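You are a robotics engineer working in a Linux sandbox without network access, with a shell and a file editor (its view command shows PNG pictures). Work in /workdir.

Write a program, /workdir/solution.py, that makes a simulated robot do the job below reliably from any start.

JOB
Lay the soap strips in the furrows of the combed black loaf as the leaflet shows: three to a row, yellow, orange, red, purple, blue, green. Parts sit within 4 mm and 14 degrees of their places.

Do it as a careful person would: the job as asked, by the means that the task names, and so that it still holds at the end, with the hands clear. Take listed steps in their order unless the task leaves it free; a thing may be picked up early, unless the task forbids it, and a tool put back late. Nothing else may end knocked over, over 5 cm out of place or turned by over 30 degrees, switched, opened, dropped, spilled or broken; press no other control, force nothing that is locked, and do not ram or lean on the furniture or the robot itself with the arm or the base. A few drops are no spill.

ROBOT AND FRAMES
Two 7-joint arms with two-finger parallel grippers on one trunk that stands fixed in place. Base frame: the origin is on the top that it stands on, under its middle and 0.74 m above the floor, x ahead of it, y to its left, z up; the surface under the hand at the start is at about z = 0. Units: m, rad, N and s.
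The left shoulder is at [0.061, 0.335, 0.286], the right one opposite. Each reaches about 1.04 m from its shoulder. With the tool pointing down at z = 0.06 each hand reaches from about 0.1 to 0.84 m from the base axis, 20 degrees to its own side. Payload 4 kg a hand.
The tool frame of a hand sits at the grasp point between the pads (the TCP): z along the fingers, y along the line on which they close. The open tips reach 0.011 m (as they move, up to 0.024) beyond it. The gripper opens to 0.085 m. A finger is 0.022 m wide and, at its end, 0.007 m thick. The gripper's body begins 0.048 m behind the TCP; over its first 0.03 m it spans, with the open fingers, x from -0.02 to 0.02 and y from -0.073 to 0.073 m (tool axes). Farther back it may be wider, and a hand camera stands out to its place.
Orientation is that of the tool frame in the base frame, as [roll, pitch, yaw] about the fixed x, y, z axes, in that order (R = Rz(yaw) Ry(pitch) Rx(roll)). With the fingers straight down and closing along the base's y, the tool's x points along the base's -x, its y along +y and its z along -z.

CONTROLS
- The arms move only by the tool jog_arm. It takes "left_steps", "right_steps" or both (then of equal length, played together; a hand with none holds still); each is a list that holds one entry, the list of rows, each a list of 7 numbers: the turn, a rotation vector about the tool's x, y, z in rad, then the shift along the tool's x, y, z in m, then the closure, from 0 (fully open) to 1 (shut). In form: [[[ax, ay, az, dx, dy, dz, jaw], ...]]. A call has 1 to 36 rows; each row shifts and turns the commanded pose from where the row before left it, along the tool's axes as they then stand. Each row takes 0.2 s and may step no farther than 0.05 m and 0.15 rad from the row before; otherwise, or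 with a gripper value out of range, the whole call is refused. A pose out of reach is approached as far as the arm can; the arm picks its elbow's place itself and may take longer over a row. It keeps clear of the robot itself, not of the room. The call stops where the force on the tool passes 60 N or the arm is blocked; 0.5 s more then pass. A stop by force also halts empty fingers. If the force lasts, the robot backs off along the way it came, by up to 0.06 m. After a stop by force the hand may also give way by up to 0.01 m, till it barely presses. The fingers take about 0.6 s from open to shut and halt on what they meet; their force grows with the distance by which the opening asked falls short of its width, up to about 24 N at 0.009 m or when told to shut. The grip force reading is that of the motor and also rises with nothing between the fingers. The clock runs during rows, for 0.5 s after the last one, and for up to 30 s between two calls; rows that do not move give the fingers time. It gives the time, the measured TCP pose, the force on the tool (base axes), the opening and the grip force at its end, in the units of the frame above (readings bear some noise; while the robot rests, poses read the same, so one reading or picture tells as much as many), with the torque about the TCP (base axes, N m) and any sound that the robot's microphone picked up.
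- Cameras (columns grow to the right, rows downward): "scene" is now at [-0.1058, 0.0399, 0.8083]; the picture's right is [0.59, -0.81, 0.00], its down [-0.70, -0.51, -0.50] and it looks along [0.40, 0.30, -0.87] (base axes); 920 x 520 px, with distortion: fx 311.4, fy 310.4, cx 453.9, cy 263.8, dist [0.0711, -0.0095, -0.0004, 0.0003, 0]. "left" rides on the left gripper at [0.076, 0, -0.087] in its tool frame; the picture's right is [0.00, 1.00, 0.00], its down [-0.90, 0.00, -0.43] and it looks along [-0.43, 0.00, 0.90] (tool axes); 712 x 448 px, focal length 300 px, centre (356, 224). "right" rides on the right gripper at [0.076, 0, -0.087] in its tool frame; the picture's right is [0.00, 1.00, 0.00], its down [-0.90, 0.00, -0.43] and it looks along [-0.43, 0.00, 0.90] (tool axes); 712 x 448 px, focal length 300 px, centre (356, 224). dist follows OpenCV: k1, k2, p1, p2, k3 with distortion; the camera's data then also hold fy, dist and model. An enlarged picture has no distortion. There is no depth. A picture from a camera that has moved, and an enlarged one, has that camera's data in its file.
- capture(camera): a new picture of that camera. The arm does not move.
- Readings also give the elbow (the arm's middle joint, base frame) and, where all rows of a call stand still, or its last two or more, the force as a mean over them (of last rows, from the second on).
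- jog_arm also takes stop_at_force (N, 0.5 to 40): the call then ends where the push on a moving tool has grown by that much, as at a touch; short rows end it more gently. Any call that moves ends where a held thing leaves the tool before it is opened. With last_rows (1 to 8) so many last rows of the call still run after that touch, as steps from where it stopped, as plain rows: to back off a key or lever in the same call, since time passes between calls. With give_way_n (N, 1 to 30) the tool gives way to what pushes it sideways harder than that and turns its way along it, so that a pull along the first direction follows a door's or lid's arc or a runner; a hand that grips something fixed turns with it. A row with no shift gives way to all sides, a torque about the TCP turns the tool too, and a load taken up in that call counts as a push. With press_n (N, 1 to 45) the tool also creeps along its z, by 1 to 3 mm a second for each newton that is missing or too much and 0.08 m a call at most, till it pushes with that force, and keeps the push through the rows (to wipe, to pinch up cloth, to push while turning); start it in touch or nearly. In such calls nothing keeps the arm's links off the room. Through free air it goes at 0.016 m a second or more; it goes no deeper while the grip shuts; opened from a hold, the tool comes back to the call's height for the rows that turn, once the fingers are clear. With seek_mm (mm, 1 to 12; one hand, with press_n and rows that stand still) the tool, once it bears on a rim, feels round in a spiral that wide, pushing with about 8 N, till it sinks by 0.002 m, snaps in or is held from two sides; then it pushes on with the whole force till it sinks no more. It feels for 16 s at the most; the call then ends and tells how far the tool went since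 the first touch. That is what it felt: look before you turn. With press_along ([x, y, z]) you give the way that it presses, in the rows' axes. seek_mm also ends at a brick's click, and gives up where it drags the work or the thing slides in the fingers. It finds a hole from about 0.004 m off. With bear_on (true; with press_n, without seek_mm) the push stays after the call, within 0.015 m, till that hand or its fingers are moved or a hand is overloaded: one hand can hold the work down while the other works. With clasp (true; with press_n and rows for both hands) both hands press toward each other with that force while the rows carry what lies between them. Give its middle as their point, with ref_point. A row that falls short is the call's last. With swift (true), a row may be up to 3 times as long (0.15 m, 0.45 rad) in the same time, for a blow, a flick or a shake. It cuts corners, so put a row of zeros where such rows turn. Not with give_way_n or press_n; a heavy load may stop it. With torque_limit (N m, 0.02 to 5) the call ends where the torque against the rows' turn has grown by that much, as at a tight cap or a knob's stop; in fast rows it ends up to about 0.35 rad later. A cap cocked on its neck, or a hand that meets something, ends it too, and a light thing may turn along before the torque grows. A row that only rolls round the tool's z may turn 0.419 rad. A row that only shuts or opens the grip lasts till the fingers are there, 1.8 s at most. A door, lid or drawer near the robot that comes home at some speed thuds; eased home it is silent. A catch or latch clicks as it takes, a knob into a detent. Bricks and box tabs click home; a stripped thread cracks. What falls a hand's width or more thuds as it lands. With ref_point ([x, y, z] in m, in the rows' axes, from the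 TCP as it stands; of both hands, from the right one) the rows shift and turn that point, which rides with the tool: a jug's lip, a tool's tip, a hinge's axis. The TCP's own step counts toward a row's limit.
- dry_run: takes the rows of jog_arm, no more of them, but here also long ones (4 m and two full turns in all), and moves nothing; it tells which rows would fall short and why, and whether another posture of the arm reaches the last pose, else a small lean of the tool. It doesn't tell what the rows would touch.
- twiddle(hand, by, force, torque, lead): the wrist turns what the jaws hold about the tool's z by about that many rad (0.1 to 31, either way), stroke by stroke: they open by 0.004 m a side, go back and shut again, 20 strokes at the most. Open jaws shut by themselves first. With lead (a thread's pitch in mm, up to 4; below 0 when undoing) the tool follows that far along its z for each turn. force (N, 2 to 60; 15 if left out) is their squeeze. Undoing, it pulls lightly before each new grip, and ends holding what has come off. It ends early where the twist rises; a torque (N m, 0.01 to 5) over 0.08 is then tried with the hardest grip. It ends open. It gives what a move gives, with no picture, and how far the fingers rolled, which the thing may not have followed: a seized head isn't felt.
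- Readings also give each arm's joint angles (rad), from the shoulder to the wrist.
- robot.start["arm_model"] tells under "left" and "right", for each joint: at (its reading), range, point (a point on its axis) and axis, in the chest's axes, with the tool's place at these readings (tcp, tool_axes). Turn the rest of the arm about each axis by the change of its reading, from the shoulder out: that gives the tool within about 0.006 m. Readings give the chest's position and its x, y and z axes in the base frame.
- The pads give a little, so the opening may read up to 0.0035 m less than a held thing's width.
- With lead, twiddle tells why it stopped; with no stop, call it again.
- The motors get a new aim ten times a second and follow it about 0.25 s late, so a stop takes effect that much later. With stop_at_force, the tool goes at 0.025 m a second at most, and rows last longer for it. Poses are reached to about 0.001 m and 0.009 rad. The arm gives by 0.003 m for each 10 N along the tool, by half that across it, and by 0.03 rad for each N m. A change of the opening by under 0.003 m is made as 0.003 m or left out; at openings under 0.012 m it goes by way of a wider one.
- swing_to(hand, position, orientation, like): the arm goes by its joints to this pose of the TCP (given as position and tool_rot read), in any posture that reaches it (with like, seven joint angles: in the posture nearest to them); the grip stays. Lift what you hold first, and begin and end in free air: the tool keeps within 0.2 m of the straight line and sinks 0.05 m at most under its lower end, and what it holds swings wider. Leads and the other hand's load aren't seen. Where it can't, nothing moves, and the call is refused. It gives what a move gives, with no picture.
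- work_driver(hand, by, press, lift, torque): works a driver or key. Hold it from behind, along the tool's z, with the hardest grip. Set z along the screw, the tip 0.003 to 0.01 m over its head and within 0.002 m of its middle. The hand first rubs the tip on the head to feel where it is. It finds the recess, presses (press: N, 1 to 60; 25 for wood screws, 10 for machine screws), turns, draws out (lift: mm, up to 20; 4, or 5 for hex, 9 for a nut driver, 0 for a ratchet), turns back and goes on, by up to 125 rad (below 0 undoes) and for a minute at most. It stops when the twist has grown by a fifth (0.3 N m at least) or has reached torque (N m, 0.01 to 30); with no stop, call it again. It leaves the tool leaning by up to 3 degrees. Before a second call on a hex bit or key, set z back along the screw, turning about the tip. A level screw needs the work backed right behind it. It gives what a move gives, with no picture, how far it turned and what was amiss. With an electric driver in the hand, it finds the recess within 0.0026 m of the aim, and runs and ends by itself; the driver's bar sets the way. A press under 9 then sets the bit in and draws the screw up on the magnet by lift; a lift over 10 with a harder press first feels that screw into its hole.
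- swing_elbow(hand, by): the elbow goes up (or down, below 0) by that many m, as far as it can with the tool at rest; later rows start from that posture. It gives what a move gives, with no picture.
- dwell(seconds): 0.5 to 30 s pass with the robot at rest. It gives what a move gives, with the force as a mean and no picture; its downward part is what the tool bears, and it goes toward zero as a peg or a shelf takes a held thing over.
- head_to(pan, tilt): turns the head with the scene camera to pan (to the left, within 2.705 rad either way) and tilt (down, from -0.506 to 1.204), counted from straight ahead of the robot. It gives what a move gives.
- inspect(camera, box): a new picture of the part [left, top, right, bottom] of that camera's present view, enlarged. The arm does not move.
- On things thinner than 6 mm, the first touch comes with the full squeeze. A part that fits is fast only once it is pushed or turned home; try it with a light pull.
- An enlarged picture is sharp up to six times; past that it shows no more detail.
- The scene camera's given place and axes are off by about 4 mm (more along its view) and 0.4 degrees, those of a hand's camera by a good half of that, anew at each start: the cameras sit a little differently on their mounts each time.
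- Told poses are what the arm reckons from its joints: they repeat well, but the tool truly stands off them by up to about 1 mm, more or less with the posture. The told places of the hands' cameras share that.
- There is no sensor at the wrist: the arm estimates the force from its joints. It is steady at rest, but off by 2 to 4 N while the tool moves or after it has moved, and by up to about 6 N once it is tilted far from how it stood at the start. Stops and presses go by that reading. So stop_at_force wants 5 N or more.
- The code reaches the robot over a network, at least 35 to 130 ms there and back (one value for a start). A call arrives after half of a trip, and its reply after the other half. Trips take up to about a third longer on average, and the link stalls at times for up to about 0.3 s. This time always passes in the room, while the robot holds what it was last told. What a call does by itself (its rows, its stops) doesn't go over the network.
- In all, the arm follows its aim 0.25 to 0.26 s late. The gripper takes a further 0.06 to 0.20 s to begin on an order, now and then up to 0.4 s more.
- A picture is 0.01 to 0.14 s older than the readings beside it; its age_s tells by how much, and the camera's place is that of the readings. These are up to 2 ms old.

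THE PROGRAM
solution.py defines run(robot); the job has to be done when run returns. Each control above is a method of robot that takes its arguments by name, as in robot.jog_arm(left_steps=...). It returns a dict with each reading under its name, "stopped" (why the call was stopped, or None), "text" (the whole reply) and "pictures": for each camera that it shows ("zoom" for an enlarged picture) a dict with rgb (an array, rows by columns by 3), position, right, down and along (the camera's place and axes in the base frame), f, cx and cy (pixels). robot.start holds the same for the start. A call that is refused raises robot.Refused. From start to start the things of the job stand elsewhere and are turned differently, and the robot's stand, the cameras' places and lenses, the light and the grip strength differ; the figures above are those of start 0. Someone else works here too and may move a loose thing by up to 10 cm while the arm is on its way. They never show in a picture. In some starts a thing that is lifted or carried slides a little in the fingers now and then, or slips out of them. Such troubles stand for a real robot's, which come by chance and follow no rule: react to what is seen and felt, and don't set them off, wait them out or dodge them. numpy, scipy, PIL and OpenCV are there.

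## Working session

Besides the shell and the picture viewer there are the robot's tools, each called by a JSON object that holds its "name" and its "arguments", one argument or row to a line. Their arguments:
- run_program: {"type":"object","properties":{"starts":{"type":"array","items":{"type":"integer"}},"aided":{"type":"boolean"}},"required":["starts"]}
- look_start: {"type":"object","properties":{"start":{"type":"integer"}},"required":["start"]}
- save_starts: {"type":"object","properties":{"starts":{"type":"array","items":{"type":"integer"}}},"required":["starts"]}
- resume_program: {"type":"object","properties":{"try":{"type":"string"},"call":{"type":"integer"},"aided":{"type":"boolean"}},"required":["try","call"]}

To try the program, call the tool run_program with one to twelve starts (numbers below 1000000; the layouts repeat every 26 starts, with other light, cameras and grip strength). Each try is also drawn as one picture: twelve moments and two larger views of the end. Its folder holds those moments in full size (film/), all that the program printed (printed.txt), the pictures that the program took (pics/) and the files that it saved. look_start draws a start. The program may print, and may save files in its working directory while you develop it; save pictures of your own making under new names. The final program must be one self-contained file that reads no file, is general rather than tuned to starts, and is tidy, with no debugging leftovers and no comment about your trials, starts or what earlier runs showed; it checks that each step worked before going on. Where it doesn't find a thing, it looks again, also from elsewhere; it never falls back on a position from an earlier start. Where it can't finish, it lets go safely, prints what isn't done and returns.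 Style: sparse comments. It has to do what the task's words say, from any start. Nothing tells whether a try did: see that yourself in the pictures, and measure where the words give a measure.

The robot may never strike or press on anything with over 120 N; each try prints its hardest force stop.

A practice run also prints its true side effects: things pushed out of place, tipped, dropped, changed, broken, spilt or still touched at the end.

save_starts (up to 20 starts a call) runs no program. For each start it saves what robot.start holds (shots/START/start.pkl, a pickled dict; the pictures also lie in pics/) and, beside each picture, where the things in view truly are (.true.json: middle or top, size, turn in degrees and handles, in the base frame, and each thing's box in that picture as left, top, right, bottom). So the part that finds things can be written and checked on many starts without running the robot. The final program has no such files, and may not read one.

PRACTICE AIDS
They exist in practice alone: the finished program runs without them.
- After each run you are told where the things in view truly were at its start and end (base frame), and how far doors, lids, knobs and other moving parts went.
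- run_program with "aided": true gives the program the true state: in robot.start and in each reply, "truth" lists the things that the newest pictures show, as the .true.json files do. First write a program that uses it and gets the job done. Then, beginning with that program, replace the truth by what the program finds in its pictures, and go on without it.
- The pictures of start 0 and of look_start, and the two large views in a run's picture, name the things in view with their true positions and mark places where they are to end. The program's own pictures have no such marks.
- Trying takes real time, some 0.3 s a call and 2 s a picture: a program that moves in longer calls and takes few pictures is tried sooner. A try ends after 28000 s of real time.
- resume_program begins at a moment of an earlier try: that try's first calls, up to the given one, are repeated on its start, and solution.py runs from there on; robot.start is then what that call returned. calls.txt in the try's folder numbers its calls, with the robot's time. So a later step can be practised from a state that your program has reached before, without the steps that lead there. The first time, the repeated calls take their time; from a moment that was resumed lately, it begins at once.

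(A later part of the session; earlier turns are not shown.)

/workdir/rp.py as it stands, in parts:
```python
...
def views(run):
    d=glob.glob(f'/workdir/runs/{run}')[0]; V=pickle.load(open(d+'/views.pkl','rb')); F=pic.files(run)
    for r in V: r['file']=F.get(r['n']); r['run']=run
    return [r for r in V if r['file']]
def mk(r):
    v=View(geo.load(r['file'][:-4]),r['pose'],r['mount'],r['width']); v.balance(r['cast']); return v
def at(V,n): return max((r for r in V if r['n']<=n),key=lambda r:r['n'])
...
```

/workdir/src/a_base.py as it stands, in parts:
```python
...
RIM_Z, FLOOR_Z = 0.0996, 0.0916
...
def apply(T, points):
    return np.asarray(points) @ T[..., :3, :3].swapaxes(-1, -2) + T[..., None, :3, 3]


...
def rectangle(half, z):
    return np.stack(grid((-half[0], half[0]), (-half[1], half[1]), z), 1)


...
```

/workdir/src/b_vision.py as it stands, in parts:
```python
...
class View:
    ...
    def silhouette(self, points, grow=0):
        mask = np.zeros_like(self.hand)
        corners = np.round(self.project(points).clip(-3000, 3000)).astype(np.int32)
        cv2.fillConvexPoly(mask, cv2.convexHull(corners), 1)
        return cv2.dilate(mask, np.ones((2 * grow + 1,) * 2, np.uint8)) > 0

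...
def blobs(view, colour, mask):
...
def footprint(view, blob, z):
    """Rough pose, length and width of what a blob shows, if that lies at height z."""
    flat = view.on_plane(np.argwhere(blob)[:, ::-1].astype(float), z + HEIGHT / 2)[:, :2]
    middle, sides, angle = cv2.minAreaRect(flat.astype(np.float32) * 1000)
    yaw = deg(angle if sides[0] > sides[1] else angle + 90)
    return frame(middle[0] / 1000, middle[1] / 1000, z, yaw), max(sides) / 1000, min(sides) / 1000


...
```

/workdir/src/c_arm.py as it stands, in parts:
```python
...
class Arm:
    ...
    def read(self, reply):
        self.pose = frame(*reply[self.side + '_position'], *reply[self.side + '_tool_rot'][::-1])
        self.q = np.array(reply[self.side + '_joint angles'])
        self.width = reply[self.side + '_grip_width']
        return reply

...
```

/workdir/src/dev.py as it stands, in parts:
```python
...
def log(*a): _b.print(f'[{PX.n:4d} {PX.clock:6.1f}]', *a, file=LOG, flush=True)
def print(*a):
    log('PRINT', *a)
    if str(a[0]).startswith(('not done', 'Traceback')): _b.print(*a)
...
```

```bash
cd /workdir && sed -n '/def advance/,$p' src/d_job.py && cat src/dev.py src/x_mend.py ed.py rep.py lg.sh
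```

```text
    def advance(self, slot):
        """One step toward filling a slot."""
        self.find_fallen()
        for strip in [s for s in self.strips if s.failures > 6]:
            self.forget(strip)
        if slot in self.laid:
            return
        if not self.search(colour_of(slot)):
            self.searches += 1
            return
        strip = min((s for s in self.strips if s.colour == colour_of(slot)),
                    key=lambda s: next((o.cost for o in self.options(s)), 20 + 2 * s.failures))
        best = next(self.options(strip), None)
        if best and best.direct and not best.arm.calibrated:
            self.calibrate(best.arm)
        option = self.pick(strip)
        if option and strip.tumbled and option.posture:
            self.turn_over(option)
        elif option and not (option.direct and option.arm.calibrated and self.lay(option, slot)):
            self.regrips += option.level and not strip.tumbled
            self.set_down(option.arm)

    def fill(self, slot):
        self.searches = self.regrips = 0
        for _ in range(30):
            if slot in self.laid or self.searches > 1 or self.steps > 250:
                break
            self.steps += 1
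            self.attempt(self.advance, slot)

    def free_stuck(self):
        for _ in range(12):
            stuck = [s for s in self.strips if s.failures < 4 and not any(self.options(s))]
            if not stuck:
                break
            self.attempt(self.drag, min(stuck, key=lambda s: s.failures))

    def work(self):
        if not any(self.attempt(self.find_mould) for _ in range(3)):
            return
        self.attempt(self.survey, lambda: all(self.missing(colour) <= 0 for colour in COLOURS))
        for _ in range(2):
            self.free_stuck()
            for slot in SLOTS:
                self.fill(slot)
            self.attempt(self.tidy_loaf)
            if len(self.laid) == len(SLOTS):
                break


def run(robot):
    job = Job(robot)
    job.work()
    for arm in job.arms:
        if arm.held is not None:
            job.attempt(job.set_down, arm)
        if not arm.parked:
            job.attempt(job.park, arm)
    for slot in sorted(set(SLOTS) - job.laid):
        print(f'not done: {colour_of(slot)} strip {slot[1] + 1} is not in its furrow')
import time as _time, traceback as _tb
np.set_printoptions(precision=4, suppress=True, linewidth=200)
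CAP = 1300
class Proxy:
    def __init__(s, r):
        s.r, s.start, s.Refused, s.n, s.clock, s.truth = r, r.start, r.Refused, 0, 0, r.start.get('truth')
        s.counts = {}
    def __getattr__(s, name):
        def call(**k):
            s.n += 1; s.counts[name] = s.counts.get(name, 0) + 1
            if s.clock > CAP or s.n > 2 * CAP: raise KeyboardInterrupt
            rep = getattr(s.r, name)(**k)
            s.clock = rep.get('clock', s.clock)
            if rep.get('truth'): s.truth = rep['truth']
            if name == 'dry_run' and 'fall short' in rep['text']: log('   dry:', rep['text'][:230].replace('\n', ' '))
            if name != 'dry_run' and 'out of reach' in rep['text']: log('   REACH', [l[:260] for l in rep['text'].split('\n') if 'out of reach' in l], [a.q for a in JOB.arms])
            if rep.get('stopped'): log('   STOP', rep['stopped'])
            for l in rep['text'].split('\n'):
                if 'sound' in l.lower() or 'heard' in l.lower(): log('   SOUND', l[:200])
            return rep
        return call
PX = None
import pickle as _pk, builtins as _b
LOG = open('log.txt', 'w'); VIEWS = []; JOB = None
def log(*a): _b.print(f'[{PX.n:4d} {PX.clock:6.1f}]', *a, file=LOG, flush=True)
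def print(*a):
    log('PRINT', *a)
    if str(a[0]).startswith(('not done', 'Traceback')): _b.print(*a)
_init = Job.__init__
def init(self, robot):
    global JOB
    JOB = self; _init(self, robot)
Job.__init__ = init
_view = Arm.view
def view(self, box=None):
    v = _view(self, box)
    VIEWS.append(dict(n=PX.n, side=self.side, pose=self.pose, mount=self.mount, width=self.width, cast=self.cast, mould=JOB.mould, bench=JOB.bench,
                      laid=set(JOB.laid), held=self.held, truth=things(), box=box, strips=[(s.colour, s.pose) for s in JOB.strips]))
    return v
Arm.view = view
_ends = strip_ends
def strip_ends(view, colour, pose):
    r = _ends(view, colour, pose); log('    ends', np.round(np.array(r) * 1000, 1)); return r
def near(colour, pose, d=.03):
    T = [t for t in things() if t['name'].startswith(colour) and np.linalg.norm(t['centre'][:2] - pose[:2, 3]) < d]
    if not T: return ''
    t = min(T, key=lambda t: np.linalg.norm(t['centre'][:2] - pose[:2, 3]))
    return f"true {np.round((t['centre'][:2] - pose[:2,3])*1000,1)} z {t['centre'][2]} yaw {t['yaw']} tilt {t.get('tilt')}"
_posture = posture
def posture(view, colour, pose):
    r = _posture(view, colour, pose); log('  POSTURE', 'ROLLED' if r.rolled else '', r.upright, r.on_side, np.round(np.array(r.raw) * (1000, 1, 100), 1), round(r.aside * 1000, 1), near(colour, pose)); VIEWS[-1].update(kind='posture', colour=colour, strip=pose); return r
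_astray = find_astray
def find_astray(views, colour, mould, seats):
    r = _astray(views, colour, mould, seats)
    log('  ASTRAY', colour, None if r is None else ((inv(mould) @ r)[:3, 3], np.degrees(heading(r)).round(), near(colour, r))); return r
def desc(x):
    if isinstance(x, Strip): return x.colour if x.pose is None else f'{x.colour}({x.pose[0,3]:.3f},{x.pose[1,3]:.3f},{np.degrees(heading(x.pose)):.0f})'
    if isinstance(x, Arm): return x.side
    if isinstance(x, SimpleNamespace):
        if hasattr(x, 'grip'): return f'<{x.arm.side} direct={getattr(x,"direct",None)} gap={getattr(x,"gap",0)*1000:.0f} w={getattr(x,"width",0):.4f} at={x.grip[0,3]:.3f} p={np.degrees(np.arcsin(x.grip[0,2])):.0f} r={np.degrees(np.arcsin(x.grip[1,2])):.0f}>'
        return '<..>'
    if isinstance(x, float): return f'{x:.4f}'
    if isinstance(x, (tuple, bool, str, int, type(None))): return str(x)
    return type(x).__name__
def traced(cls, name, after=None):
    f = getattr(cls, name)
    def g(self, *a, **k):
        log(name, *map(desc, a))
        try: r = f(self, *a, **k)
        except Trouble as t:
            log(' ', name, 'TROUBLE', t); raise
        if after: after(self, r, *a)
        return r
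    setattr(cls, name, g)
def things():
    t = PX.truth or []
    return [x for x in (t['things'] if isinstance(t, dict) else t) if 'strip' in x['name']]
def _cal(job, r, arm): log('  mould', job.mould[:2, 3], np.degrees(heading(job.mould)).round(2), 'mount', arm.mount, 'cast', arm.cast, 'views', len(r))
def _sur(job, r, *a): log('  known', len(job.strips), 'seen', job.seen.mean().round(2), r, *map(desc, job.strips))
def _pick(job, r, *a): log('  ->', desc(r), '' if r is None else f'held {r.arm.held[:2,3]} q {r.arm.q}')
for n in ('drag', 'set_down', 'recover', 'look_at', 'park', 'refind_mould', 'swing', 'turn_over', 'tidy_loaf', 'shove', 'retrieve', 'forget', 'rake', 'pry', 'mend'): traced(Job, n)
traced(Job, 'calibrate', _cal); traced(Job, 'pick', _pick)
traced(Job, 'lay', lambda job, r, *a: None if r else log('  -> REFUSED'))
_survey = Job.survey
def survey(self, enough):
    if enough(): return True
    log('survey'); r = _survey(self, enough); _sur(self, r); return r
Job.survey = survey
_sw = Job.seat_well
def seat_well(self, arm, slot, seat):
    r = _sw(self, arm, slot, seat); log('  judge', slot, r, near(colour_of(slot), seat, .04)); return r
Job.seat_well = seat_well
_attempt = Job.attempt
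def attempt(self, step, *args):
    def guarded(*a):
        try: return step(*a)
        except Trouble: raise
        except Exception: log('BUG', _tb.format_exc()[-700:]); raise
    return _attempt(self, guarded, *args)
Job.attempt = attempt
_run = run
def run(robot):
    global PX
    PX = Proxy(robot)
    try: _run(PX)
    except KeyboardInterrupt: print('not done: CAP')
    except Exception: log(_tb.format_exc()); print('Traceback', _tb.format_exc()[-300:])
    log('END', PX.counts, 'cpu', round(_time.process_time()))
    _pk.dump(VIEWS, open('views.pkl', 'wb'))
CAP = 1000
import zlib
PRY = SimpleNamespace(); RNG = None; SLOT = None
def state(job, tag):
    T = [t for t in things() if t['centre'][2] > .05]
    L = [(t['name'][:3], *np.round((inv(job.mould) @ np.r_[t['centre'], 1])[:3] * 1000 - (0, 0, 99)).astype(int).tolist(), int(t['yaw']) % 180, t['tilt']) for t in T]
    log('  STATE', tag, [l for l in L if l[5] > 8 or abs(l[4] - 90) > 3 or abs(l[1] - 1000 * FURROWS[[c[:3] for c in COLOURS].index(l[0])]) > 2.6])
_pry = Job.pry
def pry(self, arm, pose, across):
    PRY.behind, PRY.lean, PRY.sink = RNG.choice([.007, .0085]), deg(RNG.choice([25, 40])), RNG.choice([.001, .003])
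    state(self, 'before'); log('  PRY', vars(PRY), round(across, 4)); _pry(self, arm, pose, across)
Job.pry = pry
_over = Job.overlook
def overlook(self):
    r = _over(self); state(self, 'overlook'); return r
Job.overlook = overlook
_rel = Job.release
def release(self, arm, opening, away):
    if opening == LOOSE and SLOT is not None and not arm.load.tumbled:
        k = RNG.random(); U = self.mould[:3, 0]
        if k < .4:
            off = RNG.choice([-.004, -.003, -.002, .0015, .002, .003]); up = RNG.choice([0, .004]); log('FAULT offset', off, up)
            with suppress(Trouble): arm.move(raised(shifted(arm.pose, off * U), up + .0005 * (off > 0)), .002, stop_at_force=8)
        elif k < .65:
            up, u, v, yaw = RNG.uniform(.008, .05), RNG.uniform(-.04, .02), RNG.uniform(-.02, .02), RNG.choice([0, 0, -1, 1]) * RNG.uniform(0, .6); log('FAULT drop', np.round([up, u, v, yaw], 3))
            P = arm.pose; arm.move(raised(P, .012)); arm.move(raised(shifted(P, u * U + v * self.mould[:3, 1]), up + .004) @ frame(yaw=yaw)); arm.held = None
            self.tumbled.add(arm.load.colour); arm.grip(OPEN); arm.move(raised(arm.pose, .03)); arm.move(raised(P, .06)); arm.opening = LOOSE; arm.move(shifted(P, away)); return
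    _rel(self, arm, opening, away)
Job.release = release
_lay = Job.lay
def lay(self, option, slot):
    if SLOT is not None and not option.arm.load.tumbled and RNG.random() < .3:
        log('FAULT turn'); taker = self.hand_over(option.arm, RNG.choice([-1, 1])); taker.load.tumbled = True; self.set_down(taker); return True
    return _lay(self, option, slot)
Job.lay = lay
_turn = Job.turn_over
def turn_over(self, option):
    arm = option.arm
    if SLOT is not None and option.width > .0138 and arm in self.placers and arm.calibrated and RNG.random() < .75:
        log('FAULT side'); arm.held = arm.held @ frame(0, np.median(arm.asides or [0])); self.regrips = 9
        if not _lay(self, option, SLOT): self.set_down(arm)
        self.regrips = 0
    else: _turn(self, option)
Job.turn_over = turn_over
_adv = Job.advance
def advance(self, slot):
    for s in self.strips:
        if s.colour == colour_of(slot) and s.tumbled and SLOT is not None and s.failures == 0:
            keep = self.strips; self.strips = [x for x in keep if x is s or x.colour != s.colour]; break
    _adv(self, slot)
def work(self):
    global RNG, SLOT
    RNG = np.random.default_rng(zlib.crc32(np.asarray(self.robot.start['pictures']['scene']['rgb']).tobytes()))
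    first = int(RNG.choice([0, 1, 2, 3, 4])); log('ROWS', first)
    self.find_mould()
    self.survey(lambda: all(self.missing(colour) <= 0 for colour in COLOURS))
    for slot in SLOTS[3 * first:]:
        SLOT = slot if slot[0] > first else None
        self.fill(slot)
        if slot not in self.laid: log('GAVE UP', slot)
    self.laid = set(SLOTS)
Job.work = work
_options = Job.options
def options(self, strip, *a, **k):
    for o in _options(self, strip, *a, **k):
        o.cost -= 8 * strip.tumbled
        yield o
Job.options = options
def sub(p,a,b,n=1):
    p='/workdir/src/'+p+'.py'; s=open(p).read(); assert s.count(a)>=1,(p,a); open(p,'w').write(s.replace(a,b) if n==0 else s.replace(a,b,n))
def between(p,a,b,new):
    p='/workdir/src/'+p+'.py'; s=open(p).read(); i=s.index(a); j=s.index(b,i) if b else len(s); open(p,'w').write(s[:i]+new+s[j:])
import sys,glob,re
import numpy as np
for d in sorted(glob.glob(f'/workdir/runs/{sys.argv[1]}_start*'),key=lambda d:int(d.split('start')[-1])):
    try: L=open(d+'/log.txt').read().split('\n')
    except Exception as e: print(d,'no log'); continue
    J=[l for l in L if 'judge' in l]
    E=[[float(x) for x in re.search(r'true \[([^\]]*)\]',l).group(1).split()] for l in J if 'true [' in l]
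    E=np.array(E) if E else np.zeros((1,2))
    cnt=lambda k:sum(k in l for l in L)
    print('==',d.split('/')[-1],L[-2][:14],'judged',len(J),'false',sum(' False' in l for l in J),'max',np.abs(E).max(0),'mean',E.mean(0).round(1),'tilt',[l.split('tilt')[1] for l in J if 'tilt' in l and float(l.split('tilt')[1])>6],{k:cnt('] '+k) for k in('pick','set_down','drag','look_at','shove','turn_over','retrieve','tidy_loaf','calibrate','refind','swing','forget','rake') if cnt('] '+k)})
    seen={}
    for l in L:
        k=l[14:50]; seen[k]=seen.get(k,0)+1
        if seen[k]>2: continue
        if any(k in l for k in('PRINT','BUG','REFUSED','STOP','SOUND','REACH','Error')) or 'judge' in l and ' False' in l: print('   ',l[:170])
#!/bin/bash
# lg.sh run_start from to [width] [keep-ends]
X="TROUBLE\|PRINT\|park\|recover\|ends"; [ -n "$5" ] && X="TROUBLE\|PRINT\|park\|recover"
cut -c1-${4:-140} /workdir/runs/$1/log.txt | awk -v a=$2 -v b=$3 '{n=substr($0,2,4)+0} n>=a&&n<=b' | grep -v "$X"
```

```bash
cd /workdir && for s in 18 19 20; do echo "=== $s"; grep -h "FAULT\|PRY\|touch\|  end \|STATE\|POSTURE\|ASTRAY\|retrieve\|STOP\|judge\|PRINT" runs/028_start$s/log.txt | cut -c2-5,14-130 | head -75; done
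```

```text
=== 18
  61   POSTURE  True False [11.7  1.   4.4] 1.5 true [0.6 0.7] z 0.099 yaw -90.0 tilt 0
  61   judge (2, 0) True true [0.6 1.6] z 0.099 yaw -90.0 tilt 0
  95   POSTURE  True False [11.7  1.2  4.5] 0.5 true [0.1 0.6] z 0.099 yaw 90.0 tilt 0
  95   judge (2, 1) True true [ 0.1 -0.1] z 0.099 yaw 90.0 tilt 0
 127   POSTURE  True False [11.7  1.1  4. ] -0.1 true [-1.3 -0.1] z 0.099 yaw 90.0 tilt 0
 127   judge (2, 2) True true [-1.3  1. ] z 0.099 yaw 90.0 tilt 0
 143 FAULT offset -0.002 0.004
 148   POSTURE ROLLED False True [14.3  4.1  1.5] 1.7 true [1.4 0.6] z 0.1 yaw 90.0 tilt 43
 148   judge (3, 0) False true [ 1.4 -0.2] z 0.1 yaw 90.0 tilt 43
 154   STATE overlook [('pur', -7, -98, 1, 90, 43)]
 154   ASTRAY purple (array([-0.0071, -0.0984,  0.0916]), np.float64(91.0), 'true [0.3 0.5] z 0.1 yaw 90.0 tilt 43')
 157   ASTRAY purple (array([-0.0076, -0.0983,  0.092 ]), np.float64(91.0), 'true [0.7 0.4] z 0.1 yaw 90.0 tilt 43')
 159   POSTURE ROLLED False True [14.2  3.4  2.1] 0.7 true [0.6 0.6] z 0.1 yaw 90.0 tilt 43
 159   judge (3, 0) False true [0.6 0. ] z 0.1 yaw 90.0 tilt 43
 159 retrieve left purple ndarray
 160   STATE before [('pur', -7, -98, 1, 90, 43)]
 160   PRY {'behind': np.float64(0.007), 'lean': np.float64(0.6981317007977318), 'sink': np.float64(0.001)} 0.0076
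 164     touch [-0.0248  0.1559 -1.818 ]
 165     end [13.4752 -1.1441 -1.418 ]
 172   STATE overlook [('red', 11, 98, 0, 93, 0), ('red', 15, -1, 0, 93, 0), ('red', 19, -96, 0, 93, 0), ('pur', 5, -99, 
 172   ASTRAY red None
 172   ASTRAY purple (array([ 0.0058, -0.0979,  0.0947]), np.float64(95.0), 'true [-0.6 -1.1] z 0.1 yaw 93.0 tilt 44')
 175   ASTRAY purple (array([ 0.0055, -0.0992,  0.0927]), np.float64(93.0), 'true [-0.3  0.2] z 0.1 yaw 93.0 tilt 44')
 175 retrieve left purple ndarray
 178    STOP stopped in row 5 (left hand): the force on the tool changed by as much as was asked; the commanded pose now 
 188   STATE overlook [('red', 11, 98, 0, 93, 0), ('red', 15, -1, 0, 93, 0), ('red', 20, -96, 0, 93, 0), ('pur', 5, -99, 
 188   ASTRAY red None
 188   ASTRAY purple (array([ 0.005 , -0.0984,  0.0933]), np.float64(95.0), 'true [ 0.2 -0.7] z 0.1 yaw 93.0 tilt 47')
 191   ASTRAY purple (array([ 0.0051, -0.0994,  0.092 ]), np.float64(93.0), 'true [0.1 0.3] z 0.1 yaw 93.0 tilt 47')
 191   STATE before [('red', 11, 98, 0, 93, 0), ('red', 15, -1, 0, 93, 0), ('red', 20, -96, 0, 93, 0), ('pur', 5, -99, 1,
 191   PRY {'behind': np.float64(0.0085), 'lean': np.float64(0.4363323129985824), 'sink': np.float64(0.003)} -0.0066
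 195    STOP stopped in row 5 (left hand): the force on the tool changed by as much as was asked; the commanded pose now 
 195     touch [ 0.4205 -0.3439  0.4819]
 197     end [-11.1795  -0.9439   6.1819]
 199 PRINT left arm fell short
 236 PRINT left arm fell short
 312 PRINT left arm fell short
 337   STATE overlook [('pur', -9, -97, 13, 94, 10), ('pur', -7, -97, 0, 93, 80), ('pur', -23, -100, 0, 93, 81)]
 337   ASTRAY red None
 337   ASTRAY purple (array([-0.0163, -0.0981,  0.0998]), np.float64(101.0), 'true [7.  1.7] z 0.112 yaw -86.0 tilt 10')
 340   ASTRAY purple (array([-0.0155, -0.0984,  0.0982]), np.float64(90.0), 'true [6.2 2. ] z 0.112 yaw -86.0 tilt 10')
 340 retrieve left purple ndarray
 343    STOP stopped in row 3 (left hand): the force on the tool changed by as much as was asked; the commanded pose now 
 353   STATE overlook [('pur', -23, -96, 13, 93, 81), ('pur', -7, -96, 0, 93, 80), ('pur', -23, -100, 0, 93, 81)]
 353   ASTRAY red None
 353   ASTRAY purple (array([-0.0167, -0.0965,  0.0977]), np.float64(91.0), 'true [-6.5  0.2] z 0.112 yaw -87.0 tilt 81')
 356   ASTRAY purple (array([-0.0167, -0.0966,  0.0972]), np.float64(91.0), 'true [-6.5  0.2] z 0.112 yaw -87.0 tilt 81')
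 356 retrieve left purple ndarray
 359    STOP stopped in row 3 (left hand): the force on the tool changed by as much as was asked; the commanded pose now 
 369   STATE overlook [('pur', -19, -96, 12, 93, 80), ('pur', -7, -96, 0, 93, 82), ('pur', -23, -100, 0, 93, 80)]
 369   ASTRAY red None
 369   ASTRAY purple (array([-0.0163, -0.0977,  0.0954]), np.float64(91.0), 'true [-3.   1.4] z 0.111 yaw -87.0 tilt 80')
 372   ASTRAY purple (array([-0.0164, -0.0977,  0.0952]), np.float64(91.0), 'true [-2.8  1.3] z 0.111 yaw -87.0 tilt 80')
 372   STATE before [('pur', -19, -96, 12, 93, 80), ('pur', -7, -96, 0, 93, 82), ('pur', -23, -100, 0, 93, 80)]
 372   PRY {'behind': np.float64(0.007), 'lean': np.float64(0.6981317007977318), 'sink': np.float64(0.001)} 0.0209
 379    STOP stopped in row 3 (left hand): the force on the tool changed by as much as was asked; the commanded pose now 
 379     touch [0.2059 0.4085 9.658 ]
 380     end [22.0059  1.6085  9.958 ]
 387   STATE overlook [('pur', -8, -96, 14, 93, 9), ('pur', -7, -96, 0, 93, 81), ('pur', -23, -100, 0, 93, 81)]
 387   ASTRAY red None
 387   ASTRAY purple (array([-0.015 , -0.0973,  0.1002]), np.float64(94.0), 'true [6.8 1.9] z 0.113 yaw -87.0 tilt 9')
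 390   ASTRAY purple (array([-0.015, -0.098,  0.098]), np.float64(89.0), 'true [6.7 2.6] z 0.113 yaw -87.0 tilt 9')
 390 retrieve left purple ndarray
 393    STOP stopped in row 3 (left hand): the force on the tool changed by as much as was asked; the commanded pose now 
 403   STATE overlook [('pur', -14, -96, 12, 93, 15), ('pur', -7, -97, 0, 93, 80), ('pur', -23, -100, 0, 93, 81)]
 403   ASTRAY red None
 403   ASTRAY purple (array([-0.0154, -0.0992,  0.0942]), np.float64(90.0), 'true [1.1 2.7] z 0.111 yaw -87.0 tilt 15')
 406   ASTRAY purple (array([-0.0156, -0.0986,  0.0943]), np.float64(90.0), 'true [1.3 2.2] z 0.111 yaw -87.0 tilt 15')
 406 retrieve left purple ndarray
 409    STOP stopped in row 5 (left hand): the force on the tool changed by as much as was asked; the commanded pose now 
 425   STATE overlook [('pur', -7, -97, 0, 93, 80), ('pur', -23, -100, 0, 93, 81)]
 425   ASTRAY red None
 425   ASTRAY purple (array([-0.0155, -0.0997,  0.0914]), np.float64(91.0), 'true [-7.8 -0.7] z 0.099 yaw 93.0 tilt 81')
 428   ASTRAY purple (array([-0.0156, -0.0995,  0.0911]), np.float64(91.0), 'true [-7.8 -0.9] z 0.099 yaw 93.0 tilt 81')
 428   STATE before [('pur', -7, -97, 0, 93, 80), ('pur', -23, -100, 0, 93, 81)]
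=== 19
  71   POSTURE  True False [11.8  1.1  4.4] 0.3 true [1.2 0.6] z 0.099 yaw 90.0 tilt 0
  71   judge (3, 0) True true [1.2 0.2] z 0.099 yaw 90.0 tilt 0
 108   POSTURE  True False [11.8  1.2  4.8] -0.3 true [0.2 0.3] z 0.099 yaw 90.0 tilt 0
 108   judge (3, 1) True true [ 0.2 -1.1] z 0.099 yaw 90.0 tilt 0
 149   POSTURE  True False [11.8  1.   5.3] 0.2 true [ 0.2 -0.2] z 0.099 yaw 90.0 tilt 0
 149   judge (3, 2) True true [0.2 0.1] z 0.099 yaw 90.0 tilt 0
 157 FAULT turn
 181   POSTURE ROLLED False True [13.4  8.1  5. ] 0.4 true [-0.9 -1. ] z 0.006 yaw -30.0 tilt 90
 185 FAULT side
 194   POSTURE ROLLED False True [14.  15.7  2.2] 0.6 true [0.4 0.3] z 0.099 yaw -90.0 tilt 107
 194   judge (4, 0) False true [0.4 1.3] z 0.099 yaw -90.0 tilt 107
 200   STATE overlook [('blu', -22, -96, 0, 90, 107)]
 200   ASTRAY blue (array([-0.0208, -0.096 ,  0.0927]), np.float64(90.0), 'true [-0.8 -0. ] z 0.099 yaw -90.0 tilt 107')
 203   ASTRAY blue (array([-0.0212, -0.0952,  0.0937]), np.float64(90.0), 'true [-0.4 -0.8] z 0.099 yaw -90.0 tilt 107')
 205   POSTURE ROLLED False True [13.7  9.6  4.1] 0.5 true [ 0.6 -0.6] z 0.099 yaw -90.0 tilt 107
 205   judge (4, 0) False true [0.6 1.9] z 0.099 yaw -90.0 tilt 107
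 205 retrieve left blue ndarray
 206   STATE before [('blu', -22, -96, 0, 90, 107)]
 206   PRY {'behind': np.float64(0.007), 'lean': np.float64(0.6981317007977318), 'sink': np.float64(0.003)} 0.0286
 210     touch [-0.5638  0.0674 -0.218 ]
 212     end [24.9362 -2.8326 -0.218 ]
 221 PRINT the mould was not where it had been
 244 FAULT drop [ 0.033 -0.034 -0.004 -0.519]
 246 PRINT left arm fell short
 274 FAULT drop [ 0.045 -0.015  0.011  0.   ]
 276 PRINT left arm fell short
 294 FAULT turn
 318   POSTURE ROLLED False True [13.3  6.6  6. ] -0.1 true [0.2 0.8] z 0.006 yaw 180.0 tilt 90
 322 FAULT side
 333 PRINT right arm fell short
 362 FAULT turn
 383   POSTURE ROLLED False True [13.4 10.1  4.2] 0.3 true [-0.   0.9] z 0.006 yaw -90.0 tilt 90
 428 FAULT drop [ 0.011 -0.027 -0.02   0.   ]
 430 PRINT left arm fell short
 433 PRINT left arm fell short
 460 FAULT offset -0.004 0.0
 464 PRINT left arm fell short
 491   STATE overlook [('pur', -7, 3, 0, 96, 0), ('pur', -7, 99, 0, 96, 0), ('pur', 5, -92, 0, 96, 132), ('blu', -24, -98
 491   ASTRAY purple (array([ 0.0042, -0.0915,  0.0956]), np.float64(95.0), 'true [ 1. -0.] z 0.099 yaw 96.0 tilt 132')
 494   ASTRAY purple (array([ 0.0044, -0.0917,  0.0952]), np.float64(95.0), 'true [0.8 0.1] z 0.099 yaw 96.0 tilt 132')
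 494 retrieve right purple ndarray
 497    STOP stopped in row 4 (right hand): the force on the tool changed by as much as was asked; the commanded pose now
 507   STATE overlook [('pur', -7, 3, 0, 96, 0), ('pur', -7, 99, 0, 96, 0), ('pur', 5, -92, 0, 96, 132), ('blu', -25, -98
 507   ASTRAY purple (array([ 0.0044, -0.0917,  0.0949]), np.float64(95.0), 'true [0.8 0.1] z 0.099 yaw 96.0 tilt 132')
 510   ASTRAY purple (array([ 0.0045, -0.0919,  0.0945]), np.float64(95.0), 'true [0.7 0.4] z 0.099 yaw 96.0 tilt 132')
 510 retrieve right purple ndarray
 513    STOP stopped in row 5 (right hand): the force on the tool changed by as much as was asked; the commanded pose now
 523   STATE overlook [('pur', -7, 3, 0, 96, 0), ('pur', -7, 99, 0, 96, 0), ('pur', 6, -92, 0, 96, 132), ('blu', -25, -98
 523   ASTRAY purple (array([ 0.0045, -0.0913,  0.0952]), np.float64(95.0), 'true [ 1.7 -0.2] z 0.099 yaw 96.0 tilt 132')
 526   ASTRAY purple (array([ 0.0046, -0.0919,  0.0945]), np.float64(95.0), 'true [1.5 0.3] z 0.099 yaw 96.0 tilt 132')
 526   STATE before [('pur', -7, 3, 0, 96, 0), ('pur', -7, 99, 0, 96, 0), ('pur', 6, -92, 0, 96, 132), ('blu', -25, -98, 
 526   PRY {'behind': np.float64(0.007), 'lean': np.float64(0.4363323129985824), 'sink': np.float64(0.003)} -0.0061
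 530     touch [ 1.2241  1.0412 -0.1181]
 532     end [-13.1759  -0.4588   4.2819]
 534 PRINT right arm fell short
 542   STATE overlook [('pur', -7, 3, 0, 96, 0), ('pur', -7, 99, 0, 96, 0), ('pur', -8, -91, 1, 96, 20), ('blu', -25, -98
 542   ASTRAY purple (array([-0.008 , -0.0909,  0.0973]), np.float64(95.0), 'true [ 0.2 -0.4] z 0.1 yaw 96.0 tilt 20')
 545   ASTRAY purple (array([-0.0082, -0.0909,  0.0971]), np.float64(95.0), 'true [ 0.4 -0.3] z 0.1 yaw 96.0 tilt 20')
 547   POSTURE ROLLED False True [17.7  4.2  2.1] -2.9 true [-0.5  0.9] z 0.1 yaw 96.0 tilt 20
 547   judge (3, 0) False true [-1.1  6.6] z 0.1 yaw 96.0 tilt 20
 547 retrieve right purple ndarray
 550    STOP stopped in row 2 (right hand): the force on the tool changed by as much as was asked; the commanded pose now
 560   STATE overlook [('pur', -7, 3, 0, 96, 0), ('pur', -7, 99, 0, 96, 0), ('pur', -8, -91, 1, 96, 21), ('blu', -27, -97
 560   ASTRAY purple (array([-0.0076, -0.0909,  0.0967]), np.float64(94.0), 'true [-0.2 -0.4] z 0.1 yaw 96.0 tilt 21')
 563   ASTRAY purple (array([-0.0076, -0.0912,  0.0963]), np.float64(94.0), 'true [-0.3 -0.1] z 0.1 yaw 96.0 tilt 21')
 565   POSTURE ROLLED False True [15.4  4.9  2.1] -1.4 true [-0.6  1.1] z 0.1 yaw 96.0 tilt 21
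 565   judge (3, 0) False true [-1.1  6.6] z 0.1 yaw 96.0 tilt 21
 565 retrieve right purple ndarray
 568    STOP stopped in row 3 (right hand): the force on the tool changed by as much as was asked; the commanded pose now
 578   STATE overlook [('pur', -7, 3, 0, 96, 0), ('pur', -7, 99, 0, 96, 0), ('pur', -5, -92, 1, 96, 41), ('blu', -38, -98
 578   ASTRAY purple (array([-0.0061, -0.0908,  0.0956]), np.float64(95.0), 'true [ 1.3 -0.7] z 0.1 yaw 96.0 tilt 41')
 581   ASTRAY purple (array([-0.0066, -0.0908,  0.0947]), np.float64(96.0), 'true [ 1.8 -0.6] z 0.1 yaw 96.0 tilt 41')
 583   POSTURE  True False [15.   1.4  1.9] 1.7 true [2.4 1.3] z 0.1 yaw 96.0 tilt 41
 591   POSTURE  True False [16.5  1.6  1.8] 0.3 true [ 2.4 -0.1] z 0.099 yaw 96.0 tilt 53
 600   POSTURE  True False [16.9  1.2  1.7] 0.2 true [2.3 0.6] z 0.099 yaw 96.0 tilt 54
=== 20
  50   POSTURE ROLLED False False [12.5  1.2  0.9] 0.3 true [-0.2  1.2] z 0.099 yaw 90.0 tilt 0
  50   judge (0, 0) False true [-0.2  0.3] z 0.099 yaw 90.0 tilt 0
  56   STATE overlook []
  56   ASTRAY yellow None
 100 PRINT the fingers found no yellow strip between them
 116 PRINT right arm fell short
 119 PRINT right arm fell short
 141 PRINT right arm fell short
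 144 PRINT right arm fell short
 166 PRINT right arm fell short
 169 PRINT right arm fell short
 193 PRINT right arm fell short
 196 PRINT right arm fell short
 218 PRINT right arm fell short
 221 PRINT right arm fell short
 243 PRINT right arm fell short
 246 PRINT right arm fell short
 250    STOP stopped in row 3 (right hand): the held thing left the tool; the commanded pose is now the measured one
 250 PRINT right arm stopped in row 3 (right hand): the held thing left the tool; the commanded pose is now the measured 
 287   POSTURE  False False [12.   1.1  1.4] -0.1 true [-0.7  1.1] z 0.007 yaw -179.0 tilt 0
 316   POSTURE ROLLED False True [13.3 23.5  2.9] -0.1 true [-0.7 -0.8] z 0.006 yaw 180.0 tilt 90
 387 PRINT left arm fell short
 390 PRINT left arm fell short
 412 PRINT left arm fell short
 415 PRINT left arm fell short
 437 PRINT left arm fell short
 461 PRINT left arm fell short
 464 PRINT left arm fell short
 486 PRINT left arm fell short
 489 PRINT left arm fell short
 511 PRINT left arm fell short
 514 PRINT left arm fell short
 536 PRINT left arm fell short
 560 PRINT left arm fell short
 563 PRINT left arm fell short
 585 PRINT left arm fell short
 588 PRINT left arm fell short
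 610 PRINT left arm fell short
 613 PRINT left arm fell short
 636 PRINT left arm fell short
 639 PRINT left arm fell short
 661 PRINT left arm fell short
 664 PRINT left arm fell short
 686 PRINT left arm fell short
 689 PRINT left arm fell short
 747 PRINT left arm fell short
 750 PRINT left arm fell short
 770 PRINT not done: CAP
```

```bash
cd /workdir
python - <<'E'
import re
for s in range(17,26):
    L=open(f'runs/028_start{s}/log.txt').read().split('\n')
    print('==',s)
    for i,l in enumerate(L):
        if '] pry' in l: 
            print('   first pry', [x[14:150] for x in L[i+1:i+12] if any(k in x for k in('PRY','touch',' end '))][-3:]); 
            print('   then', next((x[14:200] for x in L[i+3:] if 'STATE' in x),'')); break
        if 'FAULT' in l and 'turn' not in l:
            print(l[:70], '|', next((x[14:110] for x in L[i:] if 'judge' in x or 'PRINT' in x),''))
        if 'POSTURE' in l and 'tilt 0' in l and ('ROLLED' in l or 'False False' in l): print('  FP',l[:130])
E
cat rp.py
```

```text
== 17
[ 220  331.9] FAULT drop [ 0.023 -0.019 -0.014  0.   ] |   judge (3, 0) False true [-18.9 -12.8] z 0.106 yaw 90.0 tilt 4
[ 290  429.1] FAULT side |   judge (3, 0) False true [-1.5  0.8] z 0.099 yaw -90.0 tilt 101
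   first pry ['    touch [-0.05   -0.6804 -0.3181]', '    end [11.95   -2.2804 -0.3181]']
   then   STATE overlook [('red', 15, -2, 0, 93, 0), ('red', 20, -99, 0, 93, 0), ('pur', 5, -98, 0, 93, 103)]
== 18
[ 143  170.0] FAULT offset -0.002 0.004 |   judge (3, 0) False true [ 1.4 -0.2] z 0.1 yaw 90.0 tilt 43
   first pry ['    touch [-0.0248  0.1559 -1.818 ]', '    end [13.4752 -1.1441 -1.418 ]']
   then   STATE overlook [('red', 11, 98, 0, 93, 0), ('red', 15, -1, 0, 93, 0), ('red', 19, -96, 0, 93, 0), ('pur', 5, -99, 1, 93, 44)]
== 19
[ 185  249.9] FAULT side |   judge (4, 0) False true [0.4 1.3] z 0.099 yaw -90.0 tilt 107
   first pry ['    touch [-0.5638  0.0674 -0.218 ]', '    end [24.9362 -2.8326 -0.218 ]']
   then   STATE overlook [('pur', -7, 3, 0, 96, 0), ('pur', -7, 99, 0, 96, 0), ('pur', 5, -92, 0, 96, 132), ('blu', -24, -98, 14, 97, 0), ('blu', 22, -90, 0, 96, 180), ('blu', -23, -94, 0, 96, 9
== 20
  FP [  50   66.9]   POSTURE ROLLED False False [12.5  1.2  0.9] 0.3 true [-0.2  1.2] z 0.099 yaw 90.0 tilt 0
  FP [ 287  394.1]   POSTURE  False False [12.   1.1  1.4] -0.1 true [-0.7  1.1] z 0.007 yaw -179.0 tilt 0
== 21
[ 268  397.9] FAULT side |   judge (2, 1) False true [-0.   0.1] z 0.099 yaw -90.0 tilt 101
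   first pry ['    touch [0.2791 0.212  1.4819]', '    end [-15.1209   0.312   -1.1181]']
   then   STATE overlook [('red', 7, 1, 0, 90, 101)]
== 22
  FP [  65   86.3]   POSTURE  False False [12.2  1.1  1.5] 1.1 true [0.5 0.7] z 0.099 yaw -90.0 tilt 0
[ 164  243.8] FAULT drop [ 0.047  0.011 -0.001  0.048] |   judge (1, 0) False true [-0.2 -1.5] z 0.099 yaw 90.0 tilt 78
   first pry []
   then   STATE overlook [('ora', 19, -99, 14, 91, 6), ('ora', 21, -100, 0, 90, 84)]
== 23
  FP [  43   59.8]   POSTURE  False False [12.3  1.2  1.4] 1.3 true [0.8 1.2] z 0.099 yaw -90.0 tilt 0
  FP [  77  104.7]   POSTURE  False False [12.4  1.2  1.3] 0.4 true [-0.4  1. ] z 0.099 yaw 90.0 tilt 0
[ 156  241.3] FAULT offset 0.002 0.0 |   judge (1, 0) True true [0.6 0.6] z 0.099 yaw -90.0 tilt 0
[ 233  352.1] FAULT offset 0.0015 0.0 |   judge (1, 2) True true [0.8 2. ] z 0.099 yaw 90.0 tilt 0
[ 253  375.0] FAULT drop [ 0.021 -0.04   0.013  0.288] |   judge (2, 0) False true [-25.4   9.5] z 0.102 yaw -106.0 tilt 90
[ 283  420.4] FAULT drop [ 0.024 -0.015 -0.006  0.578] |   judge (2, 0) False true [-16.2  10.2] z 0.099 yaw -90.0 tilt 101
[ 372  565.7] FAULT side |   judge (2, 0) False true [-0.4 -1.5] z 0.099 yaw -90.0 tilt 86
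   first pry []
   then   STATE overlook [('red', -37, -78, 0, 90, 128), ('red', -9, -88, 0, 90, 94), ('red', 6, -100, 0, 90, 86)]
== 24
[ 137  179.8] FAULT offset 0.003 0.0 |   judge (4, 0) False true [-2.2 -0.4] z 0.1 yaw 90.0 tilt 46
   first pry ['    touch [ 0.0097  0.7577 -2.8181]', '    end [26.1097 -1.5423 -3.5181]']
   then   STATE overlook [('pur', 18, -98, 0, 96, 0), ('pur', 10, -2, 0, 96, 0), ('pur', 0, 98, 0, 96, 0), ('blu', 3, -100, 0, 96, 80)]
== 25
[ 227  307.9] FAULT side |   judge (3, 1) False true [-0.1 -0.3] z 0.099 yaw 90.0 tilt 90
   first pry ['    touch [ 0.4194 -0.0791  1.6819]', '    end [15.3194 -0.1791  1.0819]']
   then   STATE overlook [('pur', -8, 1, 0, 90, 79)]
# replay of saved views: V=views('020_start2'); v=mk(rec)
import pickle,glob,os,build,geo,pic,sys
exec(build.s)
np.set_printoptions(precision=4, suppress=True, linewidth=200)
def views(run):
    d=glob.glob(f'/workdir/runs/{run}')[0]; V=pickle.load(open(d+'/views.pkl','rb')); F=pic.files(run)
    for r in V: r['file']=F.get(r['n']); r['run']=run
    return [r for r in V if r['file']]
def mk(r):
    v=View(geo.load(r['file'][:-4]),r['pose'],r['mount'],r['width']); v.balance(r['cast']); return v
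def at(V,n): return max((r for r in V if r['n']<=n),key=lambda r:r['n'])
def crop(r,x0=286,x1=426,y0=100,y1=400,k=2):
    im=cv2.imread(r['file'])[y0:y1,x0:x1]; im=cv2.resize(im,None,fx=k,fy=k,interpolation=cv2.INTER_CUBIC)
    cv2.putText(im,f"{r['run'][-2:]}:{r['n']}",(2,14),0,.5,(255,0,255),1); return im
```

```bash
cd /workdir && ls runs/028_start20/pics | head -50 && ./lg.sh 028_start20 40 120 150 1 | head -40; du -sh runs; df -h . | tail -1; nproc
```

```text
000_left.json
000_left.png
000_right.json
000_right.png
000_scene.json
000_scene.png
006_left.json
006_left.png
009_left.json
009_left.png
013_left.json
013_left.png
017_left.json
017_left.png
020_left.json
020_left.png
024_left.json
024_left.png
028_left.json
028_left.png
031_left.json
031_left.png
035_left.json
035_left.png
039_left.json
039_left.png
045_left.json
045_left.png
050_left.json
050_left.png
052_left.json
052_left.png
059_left.json
059_left.png
060_zoom.json
060_zoom.png
064_left.json
064_left.png
067_left.json
067_left.png
076_right.json
076_right.png
092_right.json
092_right.png
096_right.json
096_right.png
099_right.json
099_right.png
102_right.json
102_right.png
[  41   58.6]     ends [0.2 0.4]
[  43   61.0]     ends [0.4 0. ]
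[  49   66.9]     ends [1.8 0. ]
[  50   66.9]   POSTURE ROLLED False False [12.5  1.2  0.9] 0.3 true [-0.2  1.2] z 0.099 yaw 90.0 tilt 0
[  50   66.9]   judge (0, 0) False true [-0.2  0.3] z 0.099 yaw 90.0 tilt 0
[  50   66.9] tidy_loaf
[  56   73.5]   STATE overlook []
[  56   73.5]   ASTRAY yellow None
[  56   73.5] pick yellow(0.246,0.387,177)
[  68  102.6]   -> <right direct=False gap=12 w=0.0133 at=-0.023 p=0 r=-10> held [-0.023  0.   ] q [ 1.253  1.07  -0.03   0.707 -0.017  1.19  -1.314]
[  68  102.6] set_down right
[  75  113.2] calibrate right
[  93  134.0]   mould [0.3889 0.0815] 0.12 mount [ 0.0005  0.0003  0.0019  0.0009  0.0024 -0.0055] cast [1.069  1.0163 0.9153] views 6
[  93  134.0] pick yellow(0.089,0.171,61)
[ 103  146.3] pick yellow(0.057,0.218,60)
[ 106  149.7] forget yellow(0.089,0.170,61)
[ 110  154.3]     ends [0.4 3. ]
[ 111  156.0]   -> <right direct=True gap=16 w=0.0128 at=-0.012 p=0 r=0> held [-0.0103  0.0001] q [ 1.136  0.894 -0.873  1.421  0.716  1.154  2.084]
[ 111  156.0] lay <right direct=True gap=16 w=0.0128 at=-0.012 p=0 r=0> (0, 0)
[ 114  162.9]     ends [0.4 0.8]
[ 120  171.4] set_down right
4.0G	runs
/dev/vda        252G  5.6G   76G   7% /
2
```

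```bash
cd /workdir && ./lg.sh 028_start22 160 230 150 | head -40; python - <<'E'
from rp import *
V=views('028_start20')
for r in V:
    if 48<=r['n']<=57: print(r['n'],r['file'],r.get('kind'))
ims=[cv2.imread(r['file']) for r in V if 49<=r['n']<=56]
print([i.shape for i in ims])
H=448
ims=[cv2.resize(i,(int(i.shape[1]*H/i.shape[0]),H)) for i in ims]
top=np.hstack(ims[:2]); bot=np.hstack(ims[2:4]); W=max(top.shape[1],bot.shape[1])
pad=lambda a:np.pad(a,((0,0),(0,W-a.shape[1]),(0,0)))
cv2.imwrite('t.png',np.vstack([pad(top),pad(bot)]))
E
```

```text
[ 164  243.8] FAULT drop [ 0.047  0.011 -0.001  0.048]
[ 172  250.4]   POSTURE ROLLED False False [14.6  2.5  1.7] 0.3 true [-0.2  0.7] z 0.099 yaw 90.0 tilt 78
[ 172  250.4]   judge (1, 0) False true [-0.2 -1.5] z 0.099 yaw 90.0 tilt 78
[ 172  250.4] tidy_loaf
[ 178  256.3]   STATE overlook [('ora', 21, -100, 0, 90, 78)]
[ 178  256.3]   ASTRAY orange (array([ 0.0211, -0.0988,  0.0925]), np.float64(89.0), 'true [ 0.3 -0.9] z 0.099 yaw 90.0 tilt 78')
[ 181  260.1]   ASTRAY orange (array([ 0.022 , -0.0994,  0.0909]), np.float64(90.0), 'true [-0.7 -0.2] z 0.099 yaw 90.0 tilt 78')
[ 181  260.1] mend left orange ndarray 0
[ 183  260.1]   POSTURE ROLLED False True [14.7  3.3  1.6] -0.1 true [-0.8  0.6] z 0.099 yaw 90.0 tilt 78
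[ 183  260.1]   judge (1, 0) False true [-0.8 -1.7] z 0.099 yaw 90.0 tilt 78
[ 183  260.1] retrieve left orange ndarray
[ 184  261.6]   STATE before [('ora', 21, -100, 0, 90, 78)]
[ 184  261.6]   PRY {'behind': np.float64(0.0085), 'lean': np.float64(0.6981317007977318), 'sink': np.float64(0.001)} -0.0367
[ 184  261.6] pry left ndarray -0.0367
[ 187  263.6] pick orange(0.255,0.133,162)
[ 195  274.6]   -> <left direct=True gap=26 w=0.0127 at=0.000 p=0 r=0> held [ 0.0004 -0.0007] q [ 0.761  0.258 -0.021  2.297  0.017  0.585  2.658]
[ 195  274.6] lay <left direct=True gap=26 w=0.0127 at=0.000 p=0 r=0> (1, 0)
[ 209  289.5]   POSTURE  True False [15.6  1.4  2.2] 0.0 true [-0.1  0.9] z 0.099 yaw 90.0 tilt 84
[ 209  289.5]   judge (1, 0) True true [-0.1 -1.5] z 0.099 yaw 90.0 tilt 84
[ 209  289.5] pick orange(0.239,0.429,167)
[ 218  307.7]   -> <left direct=False gap=11 w=0.0132 at=-0.023 p=0 r=10> held [ 0.023 -0.   ] q [ 0.312  0.529  1.332  2.358 -0.707  0.974 -1.374]
[ 218  307.7] set_down left
[ 225  319.2] pick orange(0.481,0.012,90)
49 /workdir/runs/028_start20/pics/059_left.png None
50 /workdir/runs/028_start20/pics/060_zoom.png posture
53 /workdir/runs/028_start20/pics/064_left.png None
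56 /workdir/runs/028_start20/pics/067_left.png None
[(448, 712, 3), (448, 712, 3), (448, 712, 3), (448, 712, 3)]
```

View /workdir/t.png

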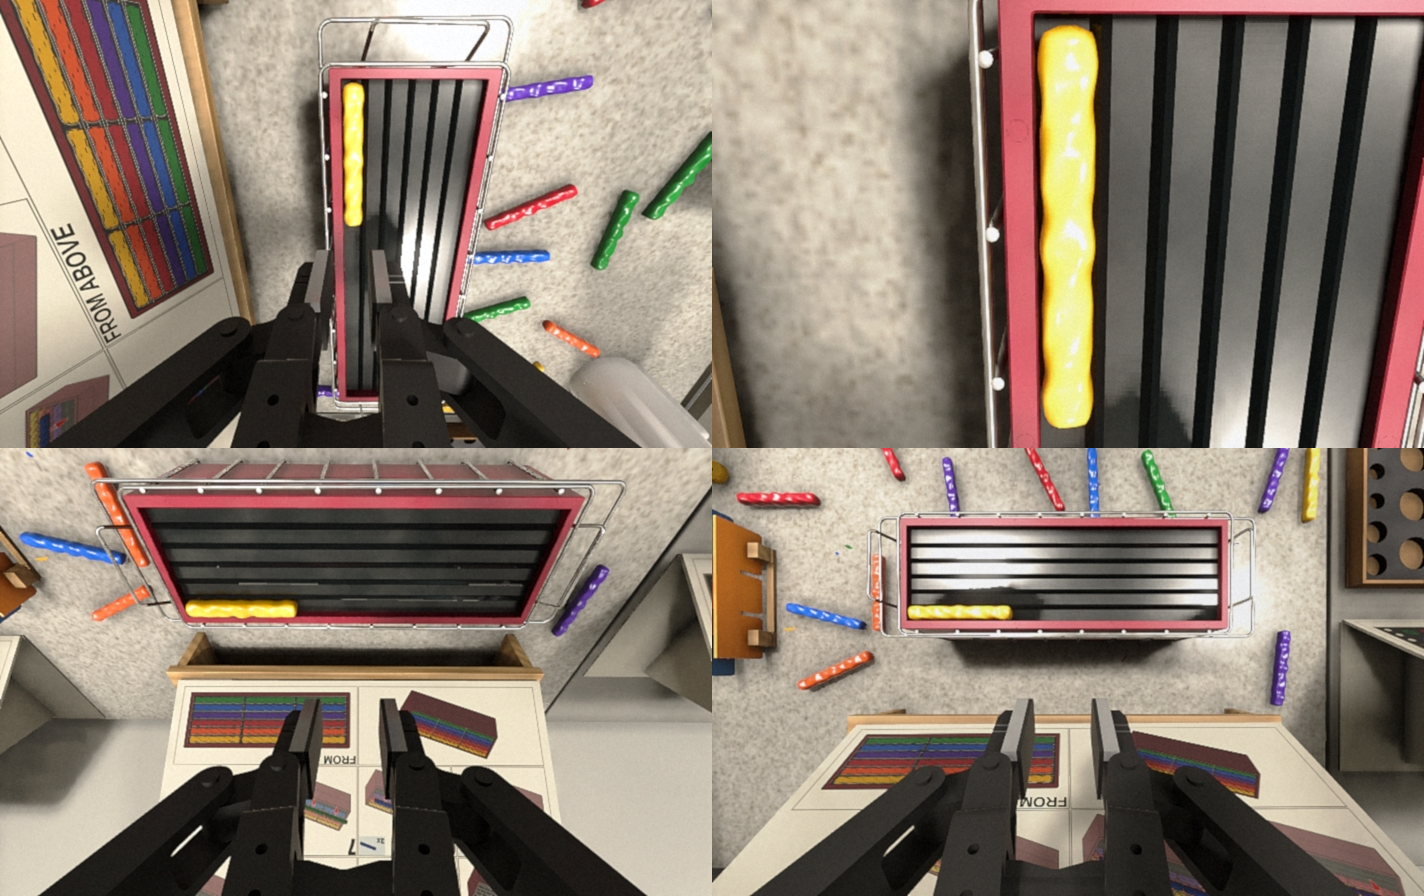

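```bash
cd /workdir && python - <<'E'
from rp import *
import rp
V=views('028_start20')
R=[at(V,53),at(V,56)]; vs=[mk(r) for r in R]; mould=R[0]['mould']; colour='yellow'
out=[]
for view in vs:
    hidden=view.hand>0
    mask = view.mask(colour) & ~hidden & view.silhouette(apply(mould, rectangle((0.09, 0.19), (0.09, 0.12))))
    speck = 1 + 2 * int(0.0028 * view.focal[0] / (view.eye[2] - RIM_Z))
    m2 = cv2.morphologyEx(cv2.morphologyEx(mask.astype(np.uint8), cv2.MORPH_CLOSE, np.ones((3, 3))),cv2.MORPH_OPEN, np.ones((speck, speck))) > 0
    print(speck,mask.sum(),m2.sum(),[(b.sum(),np.median(view.hue[b]),footprint(view,b,RIM_Z)[1:]) for b in blobs(view,colour,m2)])
    im=view.rgb.copy(); im[mask]=(255,0,255); im[m2]=(0,255,255); out.append(im[120:230,170:340])
cv2.imwrite('t.png',cv2.resize(np.hstack(out)[...,::-1],None,fx=4,fy=4,interpolation=0))
E
```

```text
7 4392 2642 [(np.int64(2021), np.float32(49.83207), (0.09623928833007812, 0.018731988906860352))]
5 1375 1303 [(np.int64(833), np.float32(59.208878), (0.059059078216552735, 0.013658201217651367)), (np.int64(470), np.float32(58.113194), (0.030971616744995118, 0.01458712100982666))][ WARN:0@0.344] global loadsave.cpp:1063 imwrite_ Unsupported depth image for selected encoder is fallbacked to CV_8U.
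```

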